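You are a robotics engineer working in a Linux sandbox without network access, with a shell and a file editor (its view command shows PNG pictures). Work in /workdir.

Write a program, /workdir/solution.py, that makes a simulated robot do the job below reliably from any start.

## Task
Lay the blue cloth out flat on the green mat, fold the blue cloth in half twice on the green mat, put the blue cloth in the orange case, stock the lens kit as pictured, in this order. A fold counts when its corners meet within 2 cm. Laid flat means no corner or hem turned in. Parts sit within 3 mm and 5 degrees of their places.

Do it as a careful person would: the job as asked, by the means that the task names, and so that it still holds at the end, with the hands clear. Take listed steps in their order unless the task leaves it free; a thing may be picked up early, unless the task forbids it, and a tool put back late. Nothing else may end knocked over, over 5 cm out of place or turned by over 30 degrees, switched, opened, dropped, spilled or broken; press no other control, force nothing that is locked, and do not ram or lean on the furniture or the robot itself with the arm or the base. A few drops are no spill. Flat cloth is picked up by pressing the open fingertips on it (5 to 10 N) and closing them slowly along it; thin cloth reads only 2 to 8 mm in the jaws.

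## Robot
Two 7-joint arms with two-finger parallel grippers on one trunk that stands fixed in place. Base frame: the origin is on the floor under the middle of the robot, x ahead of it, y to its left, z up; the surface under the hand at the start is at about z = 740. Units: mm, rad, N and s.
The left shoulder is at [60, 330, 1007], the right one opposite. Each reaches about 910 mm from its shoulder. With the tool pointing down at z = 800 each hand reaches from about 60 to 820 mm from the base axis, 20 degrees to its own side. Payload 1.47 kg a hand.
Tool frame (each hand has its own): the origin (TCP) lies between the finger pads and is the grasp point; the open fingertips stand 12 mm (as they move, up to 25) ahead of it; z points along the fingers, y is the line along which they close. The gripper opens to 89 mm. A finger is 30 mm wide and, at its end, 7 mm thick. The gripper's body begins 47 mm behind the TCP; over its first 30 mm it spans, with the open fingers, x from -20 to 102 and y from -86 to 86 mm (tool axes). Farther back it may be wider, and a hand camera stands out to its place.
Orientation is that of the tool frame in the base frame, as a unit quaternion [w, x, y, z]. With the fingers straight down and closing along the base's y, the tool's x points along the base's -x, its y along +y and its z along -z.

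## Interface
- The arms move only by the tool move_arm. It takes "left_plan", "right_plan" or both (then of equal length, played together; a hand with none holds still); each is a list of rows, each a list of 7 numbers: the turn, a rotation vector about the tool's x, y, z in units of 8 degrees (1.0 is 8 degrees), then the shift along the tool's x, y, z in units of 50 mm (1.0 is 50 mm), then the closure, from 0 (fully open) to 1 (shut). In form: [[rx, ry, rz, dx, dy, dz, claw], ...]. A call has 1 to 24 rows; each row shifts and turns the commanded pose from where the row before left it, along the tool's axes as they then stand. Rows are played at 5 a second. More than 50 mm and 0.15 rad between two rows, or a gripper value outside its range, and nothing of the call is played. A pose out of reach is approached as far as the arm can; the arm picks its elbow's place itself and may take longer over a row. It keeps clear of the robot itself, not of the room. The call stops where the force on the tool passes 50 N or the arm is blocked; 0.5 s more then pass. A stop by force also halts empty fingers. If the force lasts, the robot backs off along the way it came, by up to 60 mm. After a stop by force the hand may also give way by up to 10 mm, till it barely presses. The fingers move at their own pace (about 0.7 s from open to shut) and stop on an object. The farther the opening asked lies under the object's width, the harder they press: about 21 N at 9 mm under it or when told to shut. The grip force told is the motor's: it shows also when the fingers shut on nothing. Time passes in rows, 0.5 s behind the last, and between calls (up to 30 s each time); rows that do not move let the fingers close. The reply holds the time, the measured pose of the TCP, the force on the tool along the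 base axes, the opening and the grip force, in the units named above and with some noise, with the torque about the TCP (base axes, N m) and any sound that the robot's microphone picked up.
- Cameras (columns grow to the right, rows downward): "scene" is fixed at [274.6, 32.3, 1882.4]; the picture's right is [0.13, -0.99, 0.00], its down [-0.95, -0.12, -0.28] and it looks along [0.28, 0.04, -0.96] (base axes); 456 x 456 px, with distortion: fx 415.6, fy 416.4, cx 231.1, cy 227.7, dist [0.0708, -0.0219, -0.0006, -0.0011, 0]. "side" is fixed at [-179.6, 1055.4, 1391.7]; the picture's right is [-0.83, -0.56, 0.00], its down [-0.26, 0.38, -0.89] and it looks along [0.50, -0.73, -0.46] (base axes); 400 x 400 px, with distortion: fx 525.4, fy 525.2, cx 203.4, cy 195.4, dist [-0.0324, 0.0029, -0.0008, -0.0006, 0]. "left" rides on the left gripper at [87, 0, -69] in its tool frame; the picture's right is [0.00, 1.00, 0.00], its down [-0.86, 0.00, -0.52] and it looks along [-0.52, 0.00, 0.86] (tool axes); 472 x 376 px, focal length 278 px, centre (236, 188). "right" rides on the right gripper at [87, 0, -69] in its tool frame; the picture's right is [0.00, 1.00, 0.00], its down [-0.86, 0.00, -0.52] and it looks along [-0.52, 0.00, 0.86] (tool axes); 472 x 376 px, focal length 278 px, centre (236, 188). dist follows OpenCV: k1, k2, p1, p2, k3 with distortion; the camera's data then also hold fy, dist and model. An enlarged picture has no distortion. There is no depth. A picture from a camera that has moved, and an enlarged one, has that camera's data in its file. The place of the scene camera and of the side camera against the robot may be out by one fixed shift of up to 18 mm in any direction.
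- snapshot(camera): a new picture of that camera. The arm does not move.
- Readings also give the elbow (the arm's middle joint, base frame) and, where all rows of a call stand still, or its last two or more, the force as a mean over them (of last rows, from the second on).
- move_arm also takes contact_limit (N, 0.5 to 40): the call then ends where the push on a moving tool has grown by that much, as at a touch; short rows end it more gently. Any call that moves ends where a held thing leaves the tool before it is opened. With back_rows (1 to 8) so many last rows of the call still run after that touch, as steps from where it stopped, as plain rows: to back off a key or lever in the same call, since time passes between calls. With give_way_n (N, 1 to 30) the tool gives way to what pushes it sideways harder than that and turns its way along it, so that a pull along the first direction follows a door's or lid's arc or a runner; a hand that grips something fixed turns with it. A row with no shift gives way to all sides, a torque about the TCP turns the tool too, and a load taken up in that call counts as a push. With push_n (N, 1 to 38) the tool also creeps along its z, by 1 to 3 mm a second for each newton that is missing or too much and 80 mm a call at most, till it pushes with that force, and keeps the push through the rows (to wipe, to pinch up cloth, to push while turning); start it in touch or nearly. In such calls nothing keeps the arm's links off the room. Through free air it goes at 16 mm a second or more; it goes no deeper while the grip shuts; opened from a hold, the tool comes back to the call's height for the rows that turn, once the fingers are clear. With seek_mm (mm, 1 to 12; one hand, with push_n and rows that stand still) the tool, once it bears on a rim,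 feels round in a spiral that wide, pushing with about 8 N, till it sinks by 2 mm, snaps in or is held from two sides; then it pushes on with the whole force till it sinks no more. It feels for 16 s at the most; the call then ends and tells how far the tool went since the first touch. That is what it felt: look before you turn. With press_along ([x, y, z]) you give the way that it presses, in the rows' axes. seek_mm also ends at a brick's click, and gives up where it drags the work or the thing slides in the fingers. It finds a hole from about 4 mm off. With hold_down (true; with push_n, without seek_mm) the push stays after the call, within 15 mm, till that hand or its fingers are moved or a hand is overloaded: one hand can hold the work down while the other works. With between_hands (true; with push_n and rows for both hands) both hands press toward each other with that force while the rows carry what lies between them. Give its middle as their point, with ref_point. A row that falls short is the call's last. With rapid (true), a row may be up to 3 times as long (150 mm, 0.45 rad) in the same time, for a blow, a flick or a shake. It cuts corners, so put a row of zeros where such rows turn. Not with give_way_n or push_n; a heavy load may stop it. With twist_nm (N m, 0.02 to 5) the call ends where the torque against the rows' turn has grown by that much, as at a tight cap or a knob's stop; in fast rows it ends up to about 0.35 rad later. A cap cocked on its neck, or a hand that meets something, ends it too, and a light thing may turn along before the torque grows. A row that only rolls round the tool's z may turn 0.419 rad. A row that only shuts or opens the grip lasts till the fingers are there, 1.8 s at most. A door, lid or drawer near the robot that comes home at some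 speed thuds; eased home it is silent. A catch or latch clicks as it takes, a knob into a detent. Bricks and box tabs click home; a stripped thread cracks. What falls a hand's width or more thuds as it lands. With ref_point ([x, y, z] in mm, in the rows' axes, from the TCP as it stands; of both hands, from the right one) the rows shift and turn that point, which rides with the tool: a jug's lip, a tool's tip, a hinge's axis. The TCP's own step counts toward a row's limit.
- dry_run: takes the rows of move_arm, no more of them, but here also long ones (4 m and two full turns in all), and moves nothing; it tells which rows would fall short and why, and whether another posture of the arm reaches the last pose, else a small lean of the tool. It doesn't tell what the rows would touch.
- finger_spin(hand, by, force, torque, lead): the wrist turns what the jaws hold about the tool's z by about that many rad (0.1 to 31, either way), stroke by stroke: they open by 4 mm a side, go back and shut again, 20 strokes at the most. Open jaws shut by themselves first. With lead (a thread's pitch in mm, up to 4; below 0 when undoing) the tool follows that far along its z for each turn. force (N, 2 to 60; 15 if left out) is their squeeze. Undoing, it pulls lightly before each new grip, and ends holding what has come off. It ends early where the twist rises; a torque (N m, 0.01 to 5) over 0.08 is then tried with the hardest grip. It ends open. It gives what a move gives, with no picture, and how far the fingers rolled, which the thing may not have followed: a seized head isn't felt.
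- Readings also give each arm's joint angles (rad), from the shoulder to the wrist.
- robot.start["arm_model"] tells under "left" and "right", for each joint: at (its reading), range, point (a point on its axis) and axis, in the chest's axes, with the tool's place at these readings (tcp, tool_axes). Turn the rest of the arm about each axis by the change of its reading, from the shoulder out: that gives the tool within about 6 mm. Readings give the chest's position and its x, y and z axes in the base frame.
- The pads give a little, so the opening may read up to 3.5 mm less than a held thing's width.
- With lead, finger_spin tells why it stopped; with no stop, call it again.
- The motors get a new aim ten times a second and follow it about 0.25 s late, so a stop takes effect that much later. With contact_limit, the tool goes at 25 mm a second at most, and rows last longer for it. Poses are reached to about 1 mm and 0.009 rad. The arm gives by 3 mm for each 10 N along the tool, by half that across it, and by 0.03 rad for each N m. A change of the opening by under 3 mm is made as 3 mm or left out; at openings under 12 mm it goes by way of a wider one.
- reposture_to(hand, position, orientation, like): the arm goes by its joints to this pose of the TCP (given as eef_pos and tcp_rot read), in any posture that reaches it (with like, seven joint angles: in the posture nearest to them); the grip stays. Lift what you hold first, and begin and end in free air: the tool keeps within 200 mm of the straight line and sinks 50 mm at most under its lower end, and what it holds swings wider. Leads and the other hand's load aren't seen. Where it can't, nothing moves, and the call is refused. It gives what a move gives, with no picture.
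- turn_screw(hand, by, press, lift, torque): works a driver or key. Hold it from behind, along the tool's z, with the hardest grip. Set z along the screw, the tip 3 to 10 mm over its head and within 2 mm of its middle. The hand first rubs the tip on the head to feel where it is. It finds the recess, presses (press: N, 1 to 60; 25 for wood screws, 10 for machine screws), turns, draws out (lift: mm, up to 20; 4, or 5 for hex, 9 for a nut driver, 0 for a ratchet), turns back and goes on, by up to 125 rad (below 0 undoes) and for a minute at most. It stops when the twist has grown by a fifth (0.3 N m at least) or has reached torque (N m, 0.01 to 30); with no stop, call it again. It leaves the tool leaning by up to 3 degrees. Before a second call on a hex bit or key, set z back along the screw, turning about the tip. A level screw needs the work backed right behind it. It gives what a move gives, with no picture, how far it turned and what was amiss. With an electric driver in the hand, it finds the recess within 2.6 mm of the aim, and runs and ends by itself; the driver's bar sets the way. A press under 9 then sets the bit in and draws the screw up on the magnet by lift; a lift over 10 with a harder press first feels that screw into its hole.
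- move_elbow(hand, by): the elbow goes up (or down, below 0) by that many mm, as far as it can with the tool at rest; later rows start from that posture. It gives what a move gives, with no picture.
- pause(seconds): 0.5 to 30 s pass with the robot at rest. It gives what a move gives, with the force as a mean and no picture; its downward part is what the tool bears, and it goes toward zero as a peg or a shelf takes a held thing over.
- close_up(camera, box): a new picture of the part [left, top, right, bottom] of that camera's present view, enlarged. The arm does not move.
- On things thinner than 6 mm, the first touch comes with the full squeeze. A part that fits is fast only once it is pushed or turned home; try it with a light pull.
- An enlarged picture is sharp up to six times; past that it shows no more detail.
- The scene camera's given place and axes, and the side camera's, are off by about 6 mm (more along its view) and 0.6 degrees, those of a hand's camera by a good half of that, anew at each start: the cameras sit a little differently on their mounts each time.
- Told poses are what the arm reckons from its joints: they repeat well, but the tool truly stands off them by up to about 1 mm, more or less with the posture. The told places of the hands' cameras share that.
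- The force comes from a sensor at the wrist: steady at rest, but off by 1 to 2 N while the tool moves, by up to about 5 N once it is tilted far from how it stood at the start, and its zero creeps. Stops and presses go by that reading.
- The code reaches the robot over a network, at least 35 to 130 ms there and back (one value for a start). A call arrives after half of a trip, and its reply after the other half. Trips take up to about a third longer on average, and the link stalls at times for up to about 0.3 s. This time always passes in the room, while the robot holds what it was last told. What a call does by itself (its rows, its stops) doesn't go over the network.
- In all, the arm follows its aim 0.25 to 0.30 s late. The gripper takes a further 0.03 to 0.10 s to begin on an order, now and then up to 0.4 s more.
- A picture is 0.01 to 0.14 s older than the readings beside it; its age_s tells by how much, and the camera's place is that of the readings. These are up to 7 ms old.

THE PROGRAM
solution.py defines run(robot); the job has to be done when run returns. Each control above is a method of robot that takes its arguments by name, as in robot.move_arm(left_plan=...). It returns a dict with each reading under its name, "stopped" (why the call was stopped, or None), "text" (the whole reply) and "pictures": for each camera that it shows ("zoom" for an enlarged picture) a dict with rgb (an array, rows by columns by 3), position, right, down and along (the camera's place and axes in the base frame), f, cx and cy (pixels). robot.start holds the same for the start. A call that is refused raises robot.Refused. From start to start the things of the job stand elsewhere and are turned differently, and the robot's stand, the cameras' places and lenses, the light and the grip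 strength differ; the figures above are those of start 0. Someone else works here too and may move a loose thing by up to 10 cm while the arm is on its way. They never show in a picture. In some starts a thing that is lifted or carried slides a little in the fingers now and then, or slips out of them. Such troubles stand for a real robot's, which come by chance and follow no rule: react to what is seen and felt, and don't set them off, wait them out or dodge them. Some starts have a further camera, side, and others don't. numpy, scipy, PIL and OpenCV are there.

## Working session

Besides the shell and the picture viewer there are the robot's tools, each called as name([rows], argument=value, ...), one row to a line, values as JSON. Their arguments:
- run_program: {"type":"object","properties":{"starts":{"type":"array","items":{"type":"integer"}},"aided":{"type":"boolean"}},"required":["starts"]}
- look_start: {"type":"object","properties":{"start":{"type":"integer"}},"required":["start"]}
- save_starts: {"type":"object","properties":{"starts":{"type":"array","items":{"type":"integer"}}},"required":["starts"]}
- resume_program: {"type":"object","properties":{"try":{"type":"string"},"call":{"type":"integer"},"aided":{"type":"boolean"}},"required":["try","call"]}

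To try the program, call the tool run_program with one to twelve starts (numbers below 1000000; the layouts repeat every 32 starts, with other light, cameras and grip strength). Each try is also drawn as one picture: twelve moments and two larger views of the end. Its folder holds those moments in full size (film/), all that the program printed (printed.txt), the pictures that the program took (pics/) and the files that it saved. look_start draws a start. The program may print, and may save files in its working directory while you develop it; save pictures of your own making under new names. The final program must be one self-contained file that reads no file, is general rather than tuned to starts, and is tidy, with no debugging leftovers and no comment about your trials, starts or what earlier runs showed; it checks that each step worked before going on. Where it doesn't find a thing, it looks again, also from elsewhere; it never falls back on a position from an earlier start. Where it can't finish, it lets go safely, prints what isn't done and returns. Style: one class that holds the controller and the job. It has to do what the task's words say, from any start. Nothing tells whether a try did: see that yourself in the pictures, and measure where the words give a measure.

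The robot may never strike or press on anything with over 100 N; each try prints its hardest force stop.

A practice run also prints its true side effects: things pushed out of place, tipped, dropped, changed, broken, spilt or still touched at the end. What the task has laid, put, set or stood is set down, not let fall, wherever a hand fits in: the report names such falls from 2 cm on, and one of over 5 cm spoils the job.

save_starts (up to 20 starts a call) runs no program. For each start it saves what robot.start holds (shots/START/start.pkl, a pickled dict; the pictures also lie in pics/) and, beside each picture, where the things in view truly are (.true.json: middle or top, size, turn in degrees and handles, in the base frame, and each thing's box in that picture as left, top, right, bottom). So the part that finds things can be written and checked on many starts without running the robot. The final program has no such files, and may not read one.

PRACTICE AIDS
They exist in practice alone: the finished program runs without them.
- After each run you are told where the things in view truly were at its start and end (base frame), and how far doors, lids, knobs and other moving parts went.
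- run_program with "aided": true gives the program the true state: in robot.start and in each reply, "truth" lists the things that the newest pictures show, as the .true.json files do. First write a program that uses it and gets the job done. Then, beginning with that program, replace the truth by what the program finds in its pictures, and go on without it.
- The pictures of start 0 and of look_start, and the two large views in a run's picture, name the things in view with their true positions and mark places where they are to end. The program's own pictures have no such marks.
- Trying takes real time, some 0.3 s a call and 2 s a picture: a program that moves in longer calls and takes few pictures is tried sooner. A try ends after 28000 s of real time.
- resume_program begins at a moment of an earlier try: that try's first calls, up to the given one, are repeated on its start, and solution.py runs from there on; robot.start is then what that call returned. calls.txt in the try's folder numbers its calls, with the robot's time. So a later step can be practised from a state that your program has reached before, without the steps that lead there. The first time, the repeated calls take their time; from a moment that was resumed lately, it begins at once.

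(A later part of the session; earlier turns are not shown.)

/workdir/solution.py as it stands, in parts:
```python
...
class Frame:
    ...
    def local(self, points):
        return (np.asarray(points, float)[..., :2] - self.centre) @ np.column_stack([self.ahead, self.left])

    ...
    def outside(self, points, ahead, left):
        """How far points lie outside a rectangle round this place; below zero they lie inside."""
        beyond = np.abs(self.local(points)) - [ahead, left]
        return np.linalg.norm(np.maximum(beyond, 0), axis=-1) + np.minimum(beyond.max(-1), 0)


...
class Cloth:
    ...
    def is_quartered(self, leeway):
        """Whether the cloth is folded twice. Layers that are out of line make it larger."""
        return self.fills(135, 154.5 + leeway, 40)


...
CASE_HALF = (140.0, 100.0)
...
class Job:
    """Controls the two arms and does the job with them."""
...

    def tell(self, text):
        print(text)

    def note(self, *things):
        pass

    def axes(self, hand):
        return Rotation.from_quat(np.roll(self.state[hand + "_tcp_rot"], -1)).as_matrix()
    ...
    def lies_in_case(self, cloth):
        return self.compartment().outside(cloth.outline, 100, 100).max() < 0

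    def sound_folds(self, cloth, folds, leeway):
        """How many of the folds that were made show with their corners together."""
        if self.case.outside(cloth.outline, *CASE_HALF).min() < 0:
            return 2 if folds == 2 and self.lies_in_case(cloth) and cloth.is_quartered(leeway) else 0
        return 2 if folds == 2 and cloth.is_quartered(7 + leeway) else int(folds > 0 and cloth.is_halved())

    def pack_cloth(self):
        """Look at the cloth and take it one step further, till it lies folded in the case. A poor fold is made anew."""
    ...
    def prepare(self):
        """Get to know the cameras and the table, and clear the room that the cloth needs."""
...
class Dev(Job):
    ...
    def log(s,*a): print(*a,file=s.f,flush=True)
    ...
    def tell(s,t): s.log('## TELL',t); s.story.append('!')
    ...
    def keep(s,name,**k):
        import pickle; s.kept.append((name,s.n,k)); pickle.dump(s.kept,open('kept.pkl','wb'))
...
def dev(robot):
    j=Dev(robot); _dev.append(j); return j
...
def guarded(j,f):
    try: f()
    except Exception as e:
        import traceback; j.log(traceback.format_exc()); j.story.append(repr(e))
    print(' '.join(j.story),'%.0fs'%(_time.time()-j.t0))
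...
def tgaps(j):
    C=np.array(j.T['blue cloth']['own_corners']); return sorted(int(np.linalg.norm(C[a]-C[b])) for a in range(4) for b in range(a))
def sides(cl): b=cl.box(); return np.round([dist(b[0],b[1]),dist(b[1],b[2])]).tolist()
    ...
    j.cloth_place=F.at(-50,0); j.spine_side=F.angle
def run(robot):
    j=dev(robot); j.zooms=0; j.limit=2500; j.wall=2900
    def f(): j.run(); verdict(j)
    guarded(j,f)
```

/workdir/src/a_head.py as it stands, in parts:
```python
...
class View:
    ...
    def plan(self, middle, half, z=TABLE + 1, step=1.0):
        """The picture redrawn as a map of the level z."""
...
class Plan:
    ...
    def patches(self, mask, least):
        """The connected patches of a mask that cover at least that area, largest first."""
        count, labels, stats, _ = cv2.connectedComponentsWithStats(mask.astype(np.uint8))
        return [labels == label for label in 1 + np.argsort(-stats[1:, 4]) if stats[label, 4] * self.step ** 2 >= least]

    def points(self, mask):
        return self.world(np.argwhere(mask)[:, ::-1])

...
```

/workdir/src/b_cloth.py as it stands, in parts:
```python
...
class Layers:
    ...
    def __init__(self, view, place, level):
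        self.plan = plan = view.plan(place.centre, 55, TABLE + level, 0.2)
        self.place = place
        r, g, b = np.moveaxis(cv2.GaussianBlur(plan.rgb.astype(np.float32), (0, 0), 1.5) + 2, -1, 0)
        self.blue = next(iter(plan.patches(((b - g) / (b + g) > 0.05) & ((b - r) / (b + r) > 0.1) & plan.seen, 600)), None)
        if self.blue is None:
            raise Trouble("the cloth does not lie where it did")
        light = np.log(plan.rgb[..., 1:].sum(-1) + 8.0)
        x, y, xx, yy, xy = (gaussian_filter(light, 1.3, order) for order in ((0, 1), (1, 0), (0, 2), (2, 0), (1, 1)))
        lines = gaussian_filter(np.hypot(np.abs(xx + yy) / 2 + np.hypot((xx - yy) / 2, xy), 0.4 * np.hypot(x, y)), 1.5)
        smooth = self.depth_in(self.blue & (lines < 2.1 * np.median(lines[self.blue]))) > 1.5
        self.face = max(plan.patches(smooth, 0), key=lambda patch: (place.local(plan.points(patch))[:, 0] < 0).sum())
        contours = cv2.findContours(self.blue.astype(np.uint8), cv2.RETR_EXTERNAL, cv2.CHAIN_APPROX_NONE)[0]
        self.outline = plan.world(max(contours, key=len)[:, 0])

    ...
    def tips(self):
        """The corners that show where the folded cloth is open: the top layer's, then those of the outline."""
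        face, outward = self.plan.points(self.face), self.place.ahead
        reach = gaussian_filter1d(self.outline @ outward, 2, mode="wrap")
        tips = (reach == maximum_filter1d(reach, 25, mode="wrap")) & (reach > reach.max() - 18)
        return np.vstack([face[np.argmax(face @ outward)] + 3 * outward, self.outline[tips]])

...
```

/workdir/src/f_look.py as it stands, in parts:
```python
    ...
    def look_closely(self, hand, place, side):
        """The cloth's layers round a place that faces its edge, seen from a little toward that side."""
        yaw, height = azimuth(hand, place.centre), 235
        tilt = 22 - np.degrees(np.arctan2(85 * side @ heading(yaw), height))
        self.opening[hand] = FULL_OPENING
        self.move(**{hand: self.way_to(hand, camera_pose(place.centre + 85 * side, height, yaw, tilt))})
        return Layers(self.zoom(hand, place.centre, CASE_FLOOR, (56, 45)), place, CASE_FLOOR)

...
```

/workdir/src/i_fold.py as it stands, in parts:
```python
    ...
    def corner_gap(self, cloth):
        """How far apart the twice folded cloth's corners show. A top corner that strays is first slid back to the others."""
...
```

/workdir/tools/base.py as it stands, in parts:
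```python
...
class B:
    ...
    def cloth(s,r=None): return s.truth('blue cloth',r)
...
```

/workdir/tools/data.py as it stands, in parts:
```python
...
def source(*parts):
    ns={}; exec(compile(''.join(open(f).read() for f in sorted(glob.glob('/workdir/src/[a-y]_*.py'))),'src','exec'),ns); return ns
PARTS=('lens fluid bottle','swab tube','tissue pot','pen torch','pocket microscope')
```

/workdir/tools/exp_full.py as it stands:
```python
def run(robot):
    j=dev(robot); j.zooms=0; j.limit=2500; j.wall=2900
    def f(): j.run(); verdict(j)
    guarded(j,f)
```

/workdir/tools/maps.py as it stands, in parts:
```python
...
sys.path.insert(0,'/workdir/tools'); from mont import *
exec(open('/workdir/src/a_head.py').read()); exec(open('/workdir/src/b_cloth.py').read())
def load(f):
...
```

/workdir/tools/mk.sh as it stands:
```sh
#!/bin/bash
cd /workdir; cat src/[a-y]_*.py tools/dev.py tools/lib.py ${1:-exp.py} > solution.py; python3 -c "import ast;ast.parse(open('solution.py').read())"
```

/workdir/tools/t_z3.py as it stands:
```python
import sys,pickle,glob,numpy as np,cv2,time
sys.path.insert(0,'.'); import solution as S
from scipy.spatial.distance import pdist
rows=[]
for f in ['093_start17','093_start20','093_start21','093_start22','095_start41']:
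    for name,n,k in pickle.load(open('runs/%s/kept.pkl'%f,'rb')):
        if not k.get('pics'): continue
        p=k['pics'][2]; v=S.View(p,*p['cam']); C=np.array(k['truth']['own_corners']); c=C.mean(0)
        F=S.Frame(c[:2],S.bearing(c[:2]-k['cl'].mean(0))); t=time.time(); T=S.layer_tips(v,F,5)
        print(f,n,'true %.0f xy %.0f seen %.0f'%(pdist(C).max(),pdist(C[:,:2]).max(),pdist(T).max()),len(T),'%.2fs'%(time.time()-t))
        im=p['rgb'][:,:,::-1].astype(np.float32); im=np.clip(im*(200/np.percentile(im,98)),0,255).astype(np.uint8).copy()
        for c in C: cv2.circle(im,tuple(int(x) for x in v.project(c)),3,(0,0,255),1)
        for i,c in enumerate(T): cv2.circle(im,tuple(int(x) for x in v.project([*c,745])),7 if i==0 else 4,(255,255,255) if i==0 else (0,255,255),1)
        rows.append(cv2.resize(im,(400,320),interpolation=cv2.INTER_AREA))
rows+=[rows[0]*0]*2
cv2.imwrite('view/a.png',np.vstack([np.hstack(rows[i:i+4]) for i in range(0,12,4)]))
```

```bash
cd /workdir && tools/mk.sh tools/exp_full.py && sed -i 's/T=S.layer_tips(v,F,5)/T=S.Layers(v,F,5).tips()/' tools/t_z3.py && python3 tools/t_z3.py; cat src/c_kit.py; cat src/g_parts.py
```

```text
093_start17 243 true 14 xy 14 seen 14 2 0.16s
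093_start17 267 true 11 xy 10 seen 12 3 0.14s
093_start20 284 true 13 xy 13 seen 11 4 0.14s
093_start20 308 true 16 xy 16 seen 14 3 0.14s
093_start21 289 true 8 xy 8 seen 6 3 0.14s
093_start21 313 true 14 xy 13 seen 10 3 0.14s
093_start22 228 true 17 xy 17 seen 9 3 0.13s
093_start22 253 true 24 xy 24 seen 12 3 0.13s
095_start41 196 true 17 xy 14 seen 13 3 0.13s
095_start41 220 true 17 xy 10 seen 11 2 0.14s


# ---------------------------------------------------------------------------------- the kit

# Colours against that of the mat: the logarithms of red/green, blue/green and brightness, and their leeway.
GREEN = (0.0, 0.0, -0.1), (0.10, 0.10, 0.6)
BLUE = (-0.19, 0.62, -0.2), (0.2, 0.22, 0.8)
ORANGE = (0.97, -0.38, -0.2), (0.2, 0.28, 0.5)
GREY = (0.29, 0.26, -0.2), (0.1, 0.08, 0.35)
WHITE = (0.32, 0.20, 0.62), (0.08, 0.06, 0.33)
CREAM = (0.33, 0.09, 0.58), (0.08, 0.06, 0.33)
GLASS = (0.15, 0.24, 0.48), (0.08, 0.07, 0.33)
TEAL = (-0.48, 0.23, -0.07), (0.22, 0.10, 0.33)
DARK_TEAL = (-0.5, 0.13, -0.7), (0.28, 0.13, 0.6)
BROWN = (0.48, -0.2, -0.9), (0.25, 0.22, 0.5)
YELLOW = (0.43, -0.8, -0.4), (0.14, 0.38, 0.6)
RED = (1.0, -0.03, -0.9), (0.3, 0.17, 0.5)
LIT_BROWN = (0.72, -0.12, -0.45), (0.17, 0.17, 0.45)
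LIT_YELLOW = (0.47, -0.8, 0.0), (0.1, 0.25, 0.5)
LIT_TEAL = (-0.48, 0.21, -0.2), (0.22, 0.1, 0.5)
LIT_RED = (1.33, 0.14, -0.35), (0.22, 0.12, 0.5)
METAL = (0.32, 0.19, 0.3), (0.1, 0.1, 0.7)
BLACK = (0.24, 0.17, -1.1), (0.14, 0.13, 0.6)

CASE_HALF = (140.0, 100.0)
CASE_FLOOR = 4.0
ON_CLOTH = 10.0
FOAM_TOP = 24.5
FOAM_EDGE = 60.0
COMPARTMENT = -38.5
HOLE_ROW = 98.2
CARRY = 100.0


@dataclass(frozen=True)
class Part:
    """A round part and its hole in the foam. `body` is its colour when it stands, and `flank` when it lies."""
    name: str
    height: float
    radius: float
    top_radius: float
    grip_height: float
    top: tuple
    body: tuple
    flank: tuple
    hole: float
    hole_radius: float


PARTS = (Part("lens fluid bottle", 75.7, 16.0, 9.1, 42.0, WHITE, BROWN, LIT_BROWN, 72.6, 17.0),
         Part("swab tube", 81.5, 13.5, 13.5, 72.0, WHITE, YELLOW, LIT_YELLOW, 33.6, 14.0),
         Part("tissue pot", 45.7, 19.5, 19.5, 41.0, TEAL, DARK_TEAL, LIT_TEAL, -8.2, 20.0),
         Part("pen torch", 63.6, 9.5, 9.3, 55.0, CREAM, RED, LIT_RED, -46.2, 9.9),
         Part("pocket microscope", 48.3, 12.5, 10.1, 42.0, GLASS, BLACK, BLACK, -77.1, 11.4))


def find_mount(picture):
    """How a hand's camera truly sits, from the outline of the open fingers; None if that does not show."""
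    edges = [((15.3, 51.9, 8), (15.3, 51.9, -4)), ((15.3, 47.2, 10.3), (15.3, 50.9, 10.3)),
             ((11, 44.35, 10.45), (-11, 44.35, 10.45)), ((-14.15, 44.35, 6), (-14.15, 44.35, -18))]
    fingers = np.concatenate([strokes(np.linspace(*edge, 14) * [1, side, 1]) for edge in edges for side in (1, -1)])
    fingers, view = (fingers - CAMERA_IN_TOOL) @ CAMERA_AXES, View(picture)

    def outline(mount):
        return view.eye + (fingers - mount[:3]) @ Rotation.from_rotvec(mount[3:], degrees=True).as_matrix() @ view.axes.T

    shifts = grid([0, 0, 0], [13.5, 13.5, 12], [1.5, 1.5, 3])
    shift = shifts[view.likeliest(view.eye + (fingers[::3] - shifts[:, None, None]) @ view.axes.T)]
    mount, share = view.fit(outline, np.r_[shift, 0, 0, 0], np.repeat([5, 0.2], 3), (6, 4, 2.5, 2))
    return mount if share > 0.7 else None


def find_green(picture):
    """The colour in which a picture shows the mat; None if it shows too little of it."""
    pixels = picture["rgb"].reshape(-1, 3).astype(float)
    r, g, b = pixels.T
    mat = (g > 1.12 * r) & (g > 1.05 * b) & (g > 40)
    return np.median(pixels[mat], 0) if mat.mean() > 0.08 else None


def find_part(view, part, middle, half, base=0.0, possible=None):
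    """Where a part stands in this view, on a level `base` above the table, and how sure that is."""
    step = 1.0 if np.max(half) < 200 else 1.5
    top = view.plan(middle, half, TABLE + base + part.height, step)
    foot = view.plan(middle, half, TABLE + base + 22, step)
    like_top = top.match(part.top)
    filled = top.mean_round(like_top, 0.8 * part.top_radius)
    body = np.clip(foot.mean_round(foot.match(part.body), part.radius + 2) / 0.2, 0, 1)
    score = filled * (1 + 0.5 * body) - top.mean_round(like_top, part.top_radius + 4, part.top_radius + 1)
    return top.peak(cv2.GaussianBlur(score, (0, 0), 1.0), possible)


def find_fallen(view, part, middle, half, base=0.0, possible=None):
    """Where a part lies on its side in this view, along which line, and how sure that is."""
    step = 1.5 if np.max(half) < 200 else 3.0
    plan = view.without_fingers().plan(middle, np.add(half, 50), TABLE + base + part.radius, step)
    body, ground = plan.match(part.flank), plan.match(*{0.0: [GREEN], ON_CLOTH: [BLUE, ORANGE], FOAM_TOP: [GREY]}[base])
    solid = np.maximum(plan.seen - np.maximum(ground, plan.match(GREEN, BLUE, ORANGE)), body)
    around = np.maximum(ground, 0.7 * (plan.seen - body)) - 0.5 * body * (1 - ground)
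    offsets = np.stack(np.meshgrid(*[np.arange(-54, 55, step)] * 2), -1)
    angles, scores = np.arange(0, 180, 4 * step), []
    for angle in angles:
        beyond = Frame(np.zeros(2), angle).outside(offsets, part.height / 2, part.radius)
        along, across = np.moveaxis(Frame(np.zeros(2), angle).local(offsets), -1, 0)
        ring = (beyond > 3) & (beyond < 10)
        sides = [along > part.height / 2, -along > part.height / 2, across > part.radius, -across > part.radius]
        free = [mean_over(around, ring & side) for side in sides]
        scores.append((mean_over(solid, beyond < -1) + np.mean(free, 0) + np.min(free, 0) + 1) / 4
                      * np.minimum(mean_over(body, beyond < -1) / 0.3, 1))
    point, score = plan.peak(np.max(scores, 0), possible)
    like_hole = part.flank in (BLACK, LIT_BROWN) and base == FOAM_TOP
    return Frame(point, angles[plan.sample(np.argmax(scores, 0), point)]), score * (0.85 if like_hole else 1)


def top_lies_ahead(view, part, place):
    """Whether a lying part, seen from above, has its top at the far end. A top is flared or has a light cap."""
    plan = view.plan(place.centre, 70, TABLE + part.radius, 0.5)
    sign = 1 - plan.match(GREEN) if part.flank == BLACK else plan.match(METAL) - plan.match(part.flank)
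    ends = [Frame(place.at(way * (part.height / 2 - 4), 0), place.angle).corners(14, part.radius + 3) for way in (FAR, NEAR)]
    far, near = (sign[plan.inside(end)].sum() for end in ends)
    return far > near


def seam_strength(view, part, place, way):
    """How clearly a dark line runs round a lying part near that end: the underside of its lid."""
    along, around = np.meshgrid(way * np.arange(part.height / 2 - 17, part.height / 2 - 4, 0.15), np.radians(np.arange(-45, 46, 3)))
    flank = np.dstack([place.at(along, part.radius * np.sin(around)), TABLE + part.radius * (1 + np.cos(around))])
    red, green, _ = np.moveaxis(np.log(sample(view.rgb.astype(np.float32), view.project(flank)) + 4), -1, 0)
    lines = cv2.morphologyEx(green, cv2.MORPH_BLACKHAT, np.ones((1, 11)))
    unlabelled = cv2.dilate(red - green, np.ones((3, 15))) < np.log(view.green[0] / view.green[1])
    return np.percentile((lines * unlabelled).max(1), 65)


def fit_part(view, part, point, base=0.0):
    """The exact place of a part from the rim of its top; None if no such rim shows there."""
    scale = view.focal / np.linalg.norm(view.eye - [*point, TABLE + base + part.height])
    point, share = view.fit(lambda centre: strokes(circle(centre, TABLE + base + part.height, part.top_radius)),
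                            point, np.full(2, 3.0), np.maximum(np.array([1.8, 1.2, 0.8]) * scale, 1.5))
    return point if share > 0.45 else None


def find_case(view, middle, half):
    """The case's frame, with the foam at its front end, and how sure that is."""
    plan = view.plan(middle, np.add(half, 200), TABLE + FOAM_TOP, 1.5)
    orange, grey = plan.match(ORANGE), plan.match(GREY)
    holes = [np.concatenate([circle((HOLE_ROW, part.hole), 0, part.hole_radius + more, 5)[1:, :2] for part in PARTS]) for more in (-3, 3)]
    signs = [(orange, border(Frame(np.array([COMPARTMENT, 0]), 0).corners(93, 90), 7)),
             (-orange - grey / 2, border(Frame(np.zeros(2), 0).corners(*np.add(CASE_HALF, 5)), 7)),
             (grey - orange, grid([HOLE_ROW, 0], [33, 88], [66, 22])), (-grey / 2, holes[0]), (grey / 2, holes[1])]
    places, angles, step = grid(middle, np.broadcast_to(half, 2), (9, 9)), np.arange(-180, 180, 6), 9.0
    share = plan.sample(cv2.blur(orange, (130, 130)), places)
    places = places[share >= 0.25 * share.max()]
    for _ in range(3):
        scores = np.zeros((len(angles), len(places)))
        for layer, spots in signs:
            layers = cv2.GaussianBlur(np.dstack([layer, plan.seen.astype(np.float32)]), (0, 0), 0.7 + step / 4)
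            for score, angle in zip(scores, angles):
                total, seen = plan.sample(layers, places[:, None] + Frame(np.zeros(2), angle).at(*spots.T)).mean(1).T
                score += total / np.maximum(seen, 0.4)
        angle, place = np.unravel_index(np.argmax(scores), scores.shape)
        case, step = Frame(places[place], float(angles[angle])), step / 3
        places, angles = grid(case.centre, (5 * step, 5 * step), (step, step)), case.angle + np.arange(-5, 6) * step / 1.5
    return case, float(scores.max())


def fit_hole(view, part, point):
    """The exact place of a part's empty hole, from its rim and the edge of its floor; None if it does not show."""
    rim, floor = (strokes(circle((0, 0), TABLE + level, part.hole_radius)) for level in (FOAM_TOP, CASE_FLOOR))
    through = view.on_level(view.project(floor.mean(1) + [*point, 0]), TABLE + FOAM_TOP)
    edges = np.concatenate([rim, floor[np.linalg.norm(through - point, axis=1) < part.hole_radius - 2]])
    places = grid([*point, 0], [10, 10, 0], [0.8, 0.8, 1])
    guess = places[view.likeliest(edges + places[:, None, None]), :2]
    point, share = view.fit(lambda centre: edges + [*centre, 0], guess, np.full(2, 2.0), (5, 4))
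    return point if share > 0.6 else None
    # ------------------------------------------------------------------------------ the parts

    def spread(self, part):
        """How far a part reaches from its middle, as it stands or lies."""
        return np.hypot(part.radius, part.height / 2 * (part in self.fallen))

    def others(self, part):
        """The rims of the parts other than this one."""
        return np.concatenate([circle(point, 0, self.spread(other), 12)[:, :2] for other, point in self.parts.items() if other != part])

    def grip_yaw(self, part, point, tilt):
        """The yaw that leaves the fingers most room round a part."""
        rims = np.vstack([self.others(part), border(self.case.corners(*CASE_HALF), 20)])
        outward = azimuth("right", point)

        def merit(yaw):
            room = Frame(point, yaw).outside(rims, 17 + tilt / 2, part.radius + 26).min()
            reach = reach_margin("right", grip_pose(point, CARRY + part.grip_height, yaw, tilt))
            return min(room, 15) + min(reach, 20) - 0.03 * abs(yaw - outward - (0, 70, -70)[self.mishaps[part] % 3])

        return max(outward + np.arange(-90, 91, 10), key=merit)

    def hover(self, part, point, yaw, tilt):
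        """Bring the right hand to the height at which it carries a part, above a point."""
        pose = within_reach("right", grip_pose(point, CARRY + part.grip_height, yaw, tilt))
        self.move(right=[self.raised("right", tip_of(pose)[2] - TABLE), pose])

    def locate(self, part, tilt):
        """Hover over a part, and find its exact place and whether it has fallen over; tell the yaw to take it with."""
        self.empty_places = []
        for _ in range(8):
            aim = self.parts[part]
            yaw = self.grip_yaw(part, aim, tilt)
            self.opening["right"] = FULL_OPENING
            self.hover(part, aim, yaw, tilt)
            view = self.picture("right")
            point, standing = self.spot(part, False, view, aim, 120)
            level, exact = self.ground(part, False, point), None
            if standing > 0.6 and dist(point, aim) < 45:
                exact = fit_part(self.zoom("right", point, level + part.height), part, point, level)
            place, lying = self.spot(part, True, view, aim, 120) if standing < (1.38 if exact is None else 1.22) else (None, 0)
            self.note(part.name, standing, exact is None, lying, place, point)
            self.fallen.pop(part, None)
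            if lying > (0.78, 0.78, 0.6)[self.mishaps[part] % 3] + 0.12 * (exact is not None or standing > 1.25):
                self.parts[part], self.fallen[part] = place.centre, nearest(place.angle, azimuth("right", aim), 180)
            elif standing > (0.6 if dist(point, aim) < 15 else 0.95):
                self.parts[part] = point if exact is None else exact
            else:
                self.empty_places.append(aim)
                self.search_part(part, [])
                continue
            if dist(self.parts[part], aim) < 15:
                return self.fallen.get(part, yaw)
        raise Trouble(f"the {part.name} is not where it seemed to be")

    def holds(self, part, hand="right"):
        return self.opening[hand] == 0 and -9 < self.width(hand) - 2 * part.radius < 3

    def check_part(self, part, hand="right"):
        if not self.holds(part, hand):
            raise Trouble(f"the {part.name} is not in the fingers")

    def hold_height(self, part, tilt):
        """How high above its support the middle of the pads takes a part."""
        return max(part.radius + 3, 4 + np.abs(heading(tilt)) @ [12, 15]) if part in self.fallen else part.grip_height

    def grasp(self, hand, part, point, yaw, tilt):
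        """Lower a hovering hand round a part and shut it."""
        lying = part in self.fallen
        level = self.ground(part, lying, point)
        self.opening[hand] = 2 * part.radius + 22
        self.move(step=20, **{hand: grip_pose(point, level + (70 if lying else part.height + 25), yaw, tilt)})
        pose = grip_pose(point, level + self.hold_height(part, tilt), yaw, tilt)
        if self.feel(hand, pose, 4):
            if not lying or self.pose(hand)[2] > pose[2] + 1.5 * part.radius:
                raise Trouble(f"the fingers met something at the {part.name}")
            self.move(**{hand: lifted(self.pose(hand), 3)})
        self.set_jaws(**{hand: 0})
        self.check_part(part, hand)

    def pick(self, part, tilt):
        """Take a part with the right hand and lift it; tell the yaw and the tilt with which it is held."""
        yaw, tilt = self.locate(part, tilt), tilt * (part not in self.fallen)
        self.grasp("right", part, self.parts[part], yaw, tilt)
        self.move(step=25, right=lifted(self.pose("right"), CARRY))
        return yaw, tilt

    def bring(self, part, point, yaw, tilt):
        self.move(step=30, right=grip_pose(point, CARRY + part.grip_height, yaw, tilt))
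        self.check_part(part)

    def release(self, part, hand="right"):
        """Open the fingers a little and lift them off a part."""
        self.set_jaws(**{hand: max(2 * part.radius + 14, self.opening[hand])})
        pose = self.pose(hand)
        self.move(step=20, **{hand: lifted(pose, max(TABLE + CARRY + part.grip_height - tip_of(pose)[2] - 12, 0))})

    def set_down(self, part, point, yaw, tilt):
        """Set the held part down on the mat."""
        height = self.hold_height(part, tilt)
        self.bring(part, point, yaw, tilt)
        self.move(step=20, right=grip_pose(point, height + 30, yaw, tilt))
        self.feel("right", grip_pose(point, height - 12, yaw, tilt), 3)
        self.parts[part] = point
        self.release(part)

    def recover(self, part, spot):
        """After a mishap, set a part that is still held down at that spot; else it is to be sought under the hand."""
        self.release(part, "left")
        self.park("left")
        if self.holds(part):
            self.move(step=15, right=lifted(self.pose("right"), max(TABLE + CARRY + part.grip_height - self.pose("right")[2], 0)))
            return self.set_down(part, spot, *self.pose("right")[3:5])
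        if self.opening["right"] == 0:
            self.parts[part] = tip_of(self.pose("right"))[:2]
        self.release(part)

    def free_spot(self, part, cloth):
        """A place on the mat where a part is in nothing's way."""
        spots = grid(self.mat(0).mean(0) - [150, 0], (120, (self.left_edge - self.right_edge) / 2 - 30), (10, 10))
        spots = spots[[reach_margin("right", grip_pose(spot, CARRY + part.grip_height, 0, 0)) > 20 for spot in spots]]
        rooms = [self.out_of_the_way(spots, cloth), gaps(spots, self.others(part)) - 40, gaps(spots, self.obstacles) - 45,
                 self.case.outside(spots, *CASE_HALF) - 45, spots[:, 0] - self.front - 25, spots[:, 1] - self.right_edge - 25]
        return spots[np.argmax(np.min(rooms, 0))]

    def make_room(self, cloth):
        """Set aside the parts that are in the cloth's way."""
        def set_aside(part):
            tilt = self.lean_for("right", azimuth("right", self.parts[part]), self.parts[part], height=CARRY + part.grip_height)[0]
            tilt, spot = self.pick(part, tilt)[1], self.free_spot(part, cloth)
            self.set_down(part, spot, self.grip_yaw(part, spot, tilt), tilt)

        parts = sorted(PARTS, key=lambda part: self.out_of_the_way(self.parts[part], cloth))
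        self.persist("Making room", [part for part in parts if self.out_of_the_way(self.parts[part], cloth) < 0],
                     set_aside, lambda part: self.recover(part, self.free_spot(part, cloth)))
        self.park("right")

    def clearing(self, part):
        """A free place that both hands reach once the cloth is off the mat."""
        x, y = max(self.front + 60, 505), np.clip(self.case.corners(*CASE_HALF)[:, 1].max() + 110, 120, 190)
        return max((np.array([x, y - aside]) for aside in (0, 70, 140, 210)),
                   key=lambda spot: min(gaps(spot, self.others(part)), self.case.outside(spot, *CASE_HALF), 55))

    def lid_lies_ahead(self, part, place):
        """Whether a lying part of one colour has its lid at the far end. The lid's seam shows only from the foot's side."""
        seams = []
        for way, tilt in ((FAR, 35), (NEAR, 0)):
            self.move(left=camera_pose(place.at(-70 * way, 0), 200, place.angle, tilt))
            seams.append(seam_strength(self.zoom("left", place.centre, part.radius), part, place, way))
        self.note(part.name, seams)
        return seams[0] > seams[1]

    def stand_up(self, part):
        """Lay the fallen part that the right hand holds in the clearing, and turn it onto its foot with the left hand."""
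        spot = self.clearing(part)
        self.set_down(part, spot, 0, 0)
        self.park("right")
        self.opening["left"] = FULL_OPENING
        self.move(left=self.way_to("left", camera_pose(spot, 200, 0, 15)))
        view = self.picture("left")
        place, score = find_fallen(view, part, spot, 100)
        if score < 0.7:
            raise Trouble(f"the {part.name} does not lie where it was laid")
        place = Frame(place.centre, nearest(place.angle, 0, 180))
        ahead = self.lid_lies_ahead(part, place) if part.top == TEAL else top_lies_ahead(view, part, place)
        way, tilt = (FAR, -20) if ahead else (NEAR, 60)
        self.note(part.name, place, score, way)
        hold = min(part.grip_height - 3, part.height / 2 + 12)
        point = place.at(way * (hold - part.height / 2), 0)
        self.grasp("left", part, point, place.angle, tilt)
        self.move(step=15, left=[grip_pose(point, hold + 25, place.angle, tilt + turn) for turn in (0, 90 * way)])
        self.feel("left", grip_pose(point, hold - 12, place.angle, tilt + 90 * way), 3)
        self.check_part(part, "left")
        self.parts[part] = point + way * (self.hold_height(part, tilt) - part.radius) * place.ahead
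        del self.fallen[part]
        self.release(part, "left")
        self.park("left")

    def hole(self, part):
        return self.case.at(HOLE_ROW, part.hole)

    def sight_hole(self, part, yaw, tilt):
        """Bring the held part over its hole and find the hole's exact place; tell the yaw to set it in with."""
        for _ in range(4):
            yaw, hole = nearest(self.case.angle + 90, yaw, 180), self.hole(part)
            self.bring(part, hole, yaw, tilt)
            exact = fit_hole(self.zoom("right", hole, FOAM_TOP), part, hole)
            if exact is not None:
                self.case = Frame(self.case.centre + exact - hole, self.case.angle)
                return yaw
            self.move(step=30, right=self.raised("right", 280))
            case, score = find_case(self.picture("right"), self.case.centre, 130)
            if score > 1.2:
                self.case = case
        raise Trouble(f"the hole for the {part.name} is not to be seen")

    def sink(self, part, yaw, tilt):
        """Lower the held part into its hole, tapping round that place where it meets the foam.

        A part that has slid in the fingers lands early in the hole too: a tap beside the hole tells which it was.
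        """
        rings = [radius * heading(angle) for radius, step in ((0, 360), (1.3, 60), (2.5, 30)) for angle in range(0, 360, step)]
        foam, clear = 0.0, FOAM_TOP + 26
        for offset in [rings[0], 8 * self.case.ahead, *rings]:
            floor = grip_pose(self.hole(part) + offset, CASE_FLOOR + part.grip_height, yaw, tilt)
            self.move(step=15, right=[lifted(self.pose("right"), floor[2] + clear - self.pose("right")[2]), lifted(floor, clear)])
            self.feel("right", lifted(floor, -4), 2.5, step=4)
            self.check_part(part)
            level = self.pose("right")[2] - floor[2]
            if level < max(foam - 14, 5):
                return
            foam, clear = max(foam, level), max(foam, level) + (5 if foam else 26)
        raise Trouble(f"the {part.name} does not go into its hole")

    def seat(self, part):
        """Take a part and set it into its hole in the foam; one that has fallen over is stood up first."""
        hole, height = self.hole(part), CARRY + part.grip_height
        for _ in range(3):
            yaw = nearest(self.case.angle + 90, azimuth("right", hole), 180)
            tilt = max(self.lean_for("right", azimuth("right", self.parts[part]), self.parts[part], height=height)[0],
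                       self.lean_for("right", yaw, hole, height=height)[0])
            self.pick(part, tilt)
            if part not in self.fallen:
                break
            self.stand_up(part)
        else:
            raise Trouble(f"the {part.name} does not stay upright")
        self.sink(part, self.sight_hole(part, yaw, tilt), tilt)
        self.parts[part] = self.hole(part)
        self.release(part)
        if not self.is_seated(part, self.zoom("right", self.hole(part), CASE_FLOOR + part.height)):
            raise Trouble(f"the {part.name} does not sit in its hole")

    def is_seated(self, part, view):
        point, score = find_part(view, part, self.hole(part), 20, CASE_FLOOR)
        return score > 0.5 and dist(point, self.hole(part)) < 4.5

    def stock(self, parts=PARTS):
        self.park("left")
        self.persist("Stocking the kit", list(parts), self.seat, lambda part: self.recover(part, self.clearing(part)))

    def persist(self, step, parts, attempt, tidy):
        """Do a step for each of these parts. After a try that does not work, tidy up and come back to that part."""
        for _ in range(len(parts) + 10):
            if not parts:
                return
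            part = parts.pop(0)
            try:
                attempt(part)
            except Trouble as trouble:
                self.tell(f"{step}: {trouble}.")
                parts.insert(0 if self.mishaps[part] % 2 == 0 else len(parts), part)
                self.mishaps[part] += 1
                try:
                    tidy(part)
                except Trouble:
                    self.withdraw()
        if parts:
            raise Trouble(f"{step} did not work for the {' and the '.join(part.name for part in parts)}")
```

```bash
cd /workdir && cat > tools/exp_nudge.py <<'EOF'
def _close(s,hand,place,side):
    z=Job.zoom; got=[]
    def zoom(*a,**k): got.append(z(s,*a,**k)); return got[-1]
    s.zoom=zoom
    try: L=Job.look_closely(s,hand,place,side)
    finally: del s.zoom
    try:
        import sys; who=sys._getframe(1).f_code.co_name
        t=s.T['blue cloth']; C=np.array(t['own_corners']); v=got[0]
        s.keep('close',who=who,truth=dict(t),place=(place.centre,place.angle),side=side,view=dict(v.__dict__))
        if who=='corner_gap':
            s.asked=True; s.story.append('{%d}'%tgaps(s)[-1])
            s.log('## CLOSE true',tgaps(s)[-1],np.round(np.c_[place.local(C),C[:,2]-740]).astype(int).tolist(),'seen',np.round(place.local(L.tips())).astype(int).tolist())
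    except Exception as e: s.log('## close',repr(e))
    return L
Dev.look_closely=_close
def _sound(s,cloth,folds,leeway):
    s.asked=False; r=Job.sound_folds(s,cloth,folds,0)
    if folds<2 or tgaps(s)[-1]>70: return r
    inside=s.lies_in_case(cloth)
    if not s.asked and tgaps(s)[-1]<45 and cloth.is_quartered(22): s.story.append('big%d'%max(sides(cloth))); s.corner_gap(cloth)
    s.story.append('ok' if r==2 else 'no')
    if inside: s.story.append('|t%d|'%s.state['time']); return 0
    return 2*(tgaps(s)[-1]<=30 and s.case.outside(cloth.outline,*CASE_HALF).min()>0)
Dev.sound_folds=_sound
def run(robot):
    j=dev(robot); j.zooms=0; j.limit=2500; j.wall=2600
    def f(): j.prepare(); j.pack_cloth()
    guarded(j,f)
EOF
cat > tools/clean.py <<'EOF'
"""Build the final solution.py from src."""
import glob,re,sys
text=''.join(open(f).read() for f in sorted(glob.glob('/workdir/src/[a-y]_*.py')))
text=text.replace('''    def tell(self, text):
        print(text)

    def note(self, *things):
        pass

''','')
text=re.sub(r'\n *self\.note\(.*','',text).replace('self.tell(','print(')
text=re.sub(r'\n(    # -{20,} )',r'\n\n\1',text).replace('\n\n\n    # ---','\n\n    # ---')
text=text.rstrip('\n')+'\n\n\ndef run(robot):\n    Job(robot).run()\n'
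compile(text,'solution.py','exec'); open(sys.argv[1] if len(sys.argv)>1 else '/workdir/solution.py','w').write(text)
EOF
python3 tools/clean.py /tmp/clean.py && wc -l /tmp/clean.py && python3 -m pyflakes /tmp/clean.py; tools/mk.sh tools/exp_nudge.py; python3 -m pyflakes solution.py | head; grep -n "note\|tell(" /tmp/clean.py | head
```

```text
1960 /tmp/clean.py
python3.13: No module named pyflakes
python3.13: No module named pyflakes
```

```bash
cd /workdir && python3 - <<'EOF'
p='src/b_cloth.py'; t=open(p).read()
t=t.replace("self.face = max(plan.patches(smooth, 0), key=lambda patch: (place.local(plan.points(patch))[:, 0] < 0).sum())","self.face = max(plan.patches(smooth, 20), key=lambda patch: (place.local(plan.points(patch))[:, 0] < 0).sum(), default=self.blue)")
open(p,'w').write(t)
EOF
tools/mk.sh tools/exp_nudge.py; cat > tools/undefined.py <<'EOF'
import ast,sys,builtins,symtable,re
src=open(sys.argv[1]).read(); top=symtable.symtable(src,'s','exec'); G={s.get_name() for s in top.get_symbols() if s.is_assigned() or s.is_imported() or s.is_namespace()}|set(dir(builtins))
def walk(t):
    for s in t.get_symbols():
        if s.is_global() and s.is_referenced() and s.get_name() not in G: print('undefined',t.get_name(),s.get_name())
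    for c in t.get_children(): walk(c)
walk(top)
tree=ast.parse(src); defs={n.name for n in ast.walk(tree) if isinstance(n,(ast.FunctionDef,ast.ClassDef))}
stores={n.attr for n in ast.walk(tree) if isinstance(n,ast.Attribute) and isinstance(n.ctx,ast.Store)}|{n.id for n in ast.walk(tree) if isinstance(n,ast.Name) and isinstance(n.ctx,ast.Store)}
for n in ast.walk(tree):
    if isinstance(n,ast.Attribute) and isinstance(n.value,ast.Name) and n.value.id in('self','cloth') and n.attr not in defs|stores: print('attr?',n.attr,n.lineno)
for d in sorted(defs|{x for x in stores if x.isupper()}):
    if len(re.findall(r'\b%s\b'%d,src))<2 and not d.startswith('__'): print('unused',d)
EOF
python3 tools/clean.py /tmp/clean.py; python3 tools/undefined.py /tmp/clean.py; python3 tools/t_z3.py | tail -3; cp -r src src_104
```

```text
093_start22 253 true 24 xy 24 seen 12 3 0.10s
095_start41 196 true 17 xy 14 seen 13 3 0.10s
095_start41 220 true 17 xy 10 seen 11 2 0.09s
```

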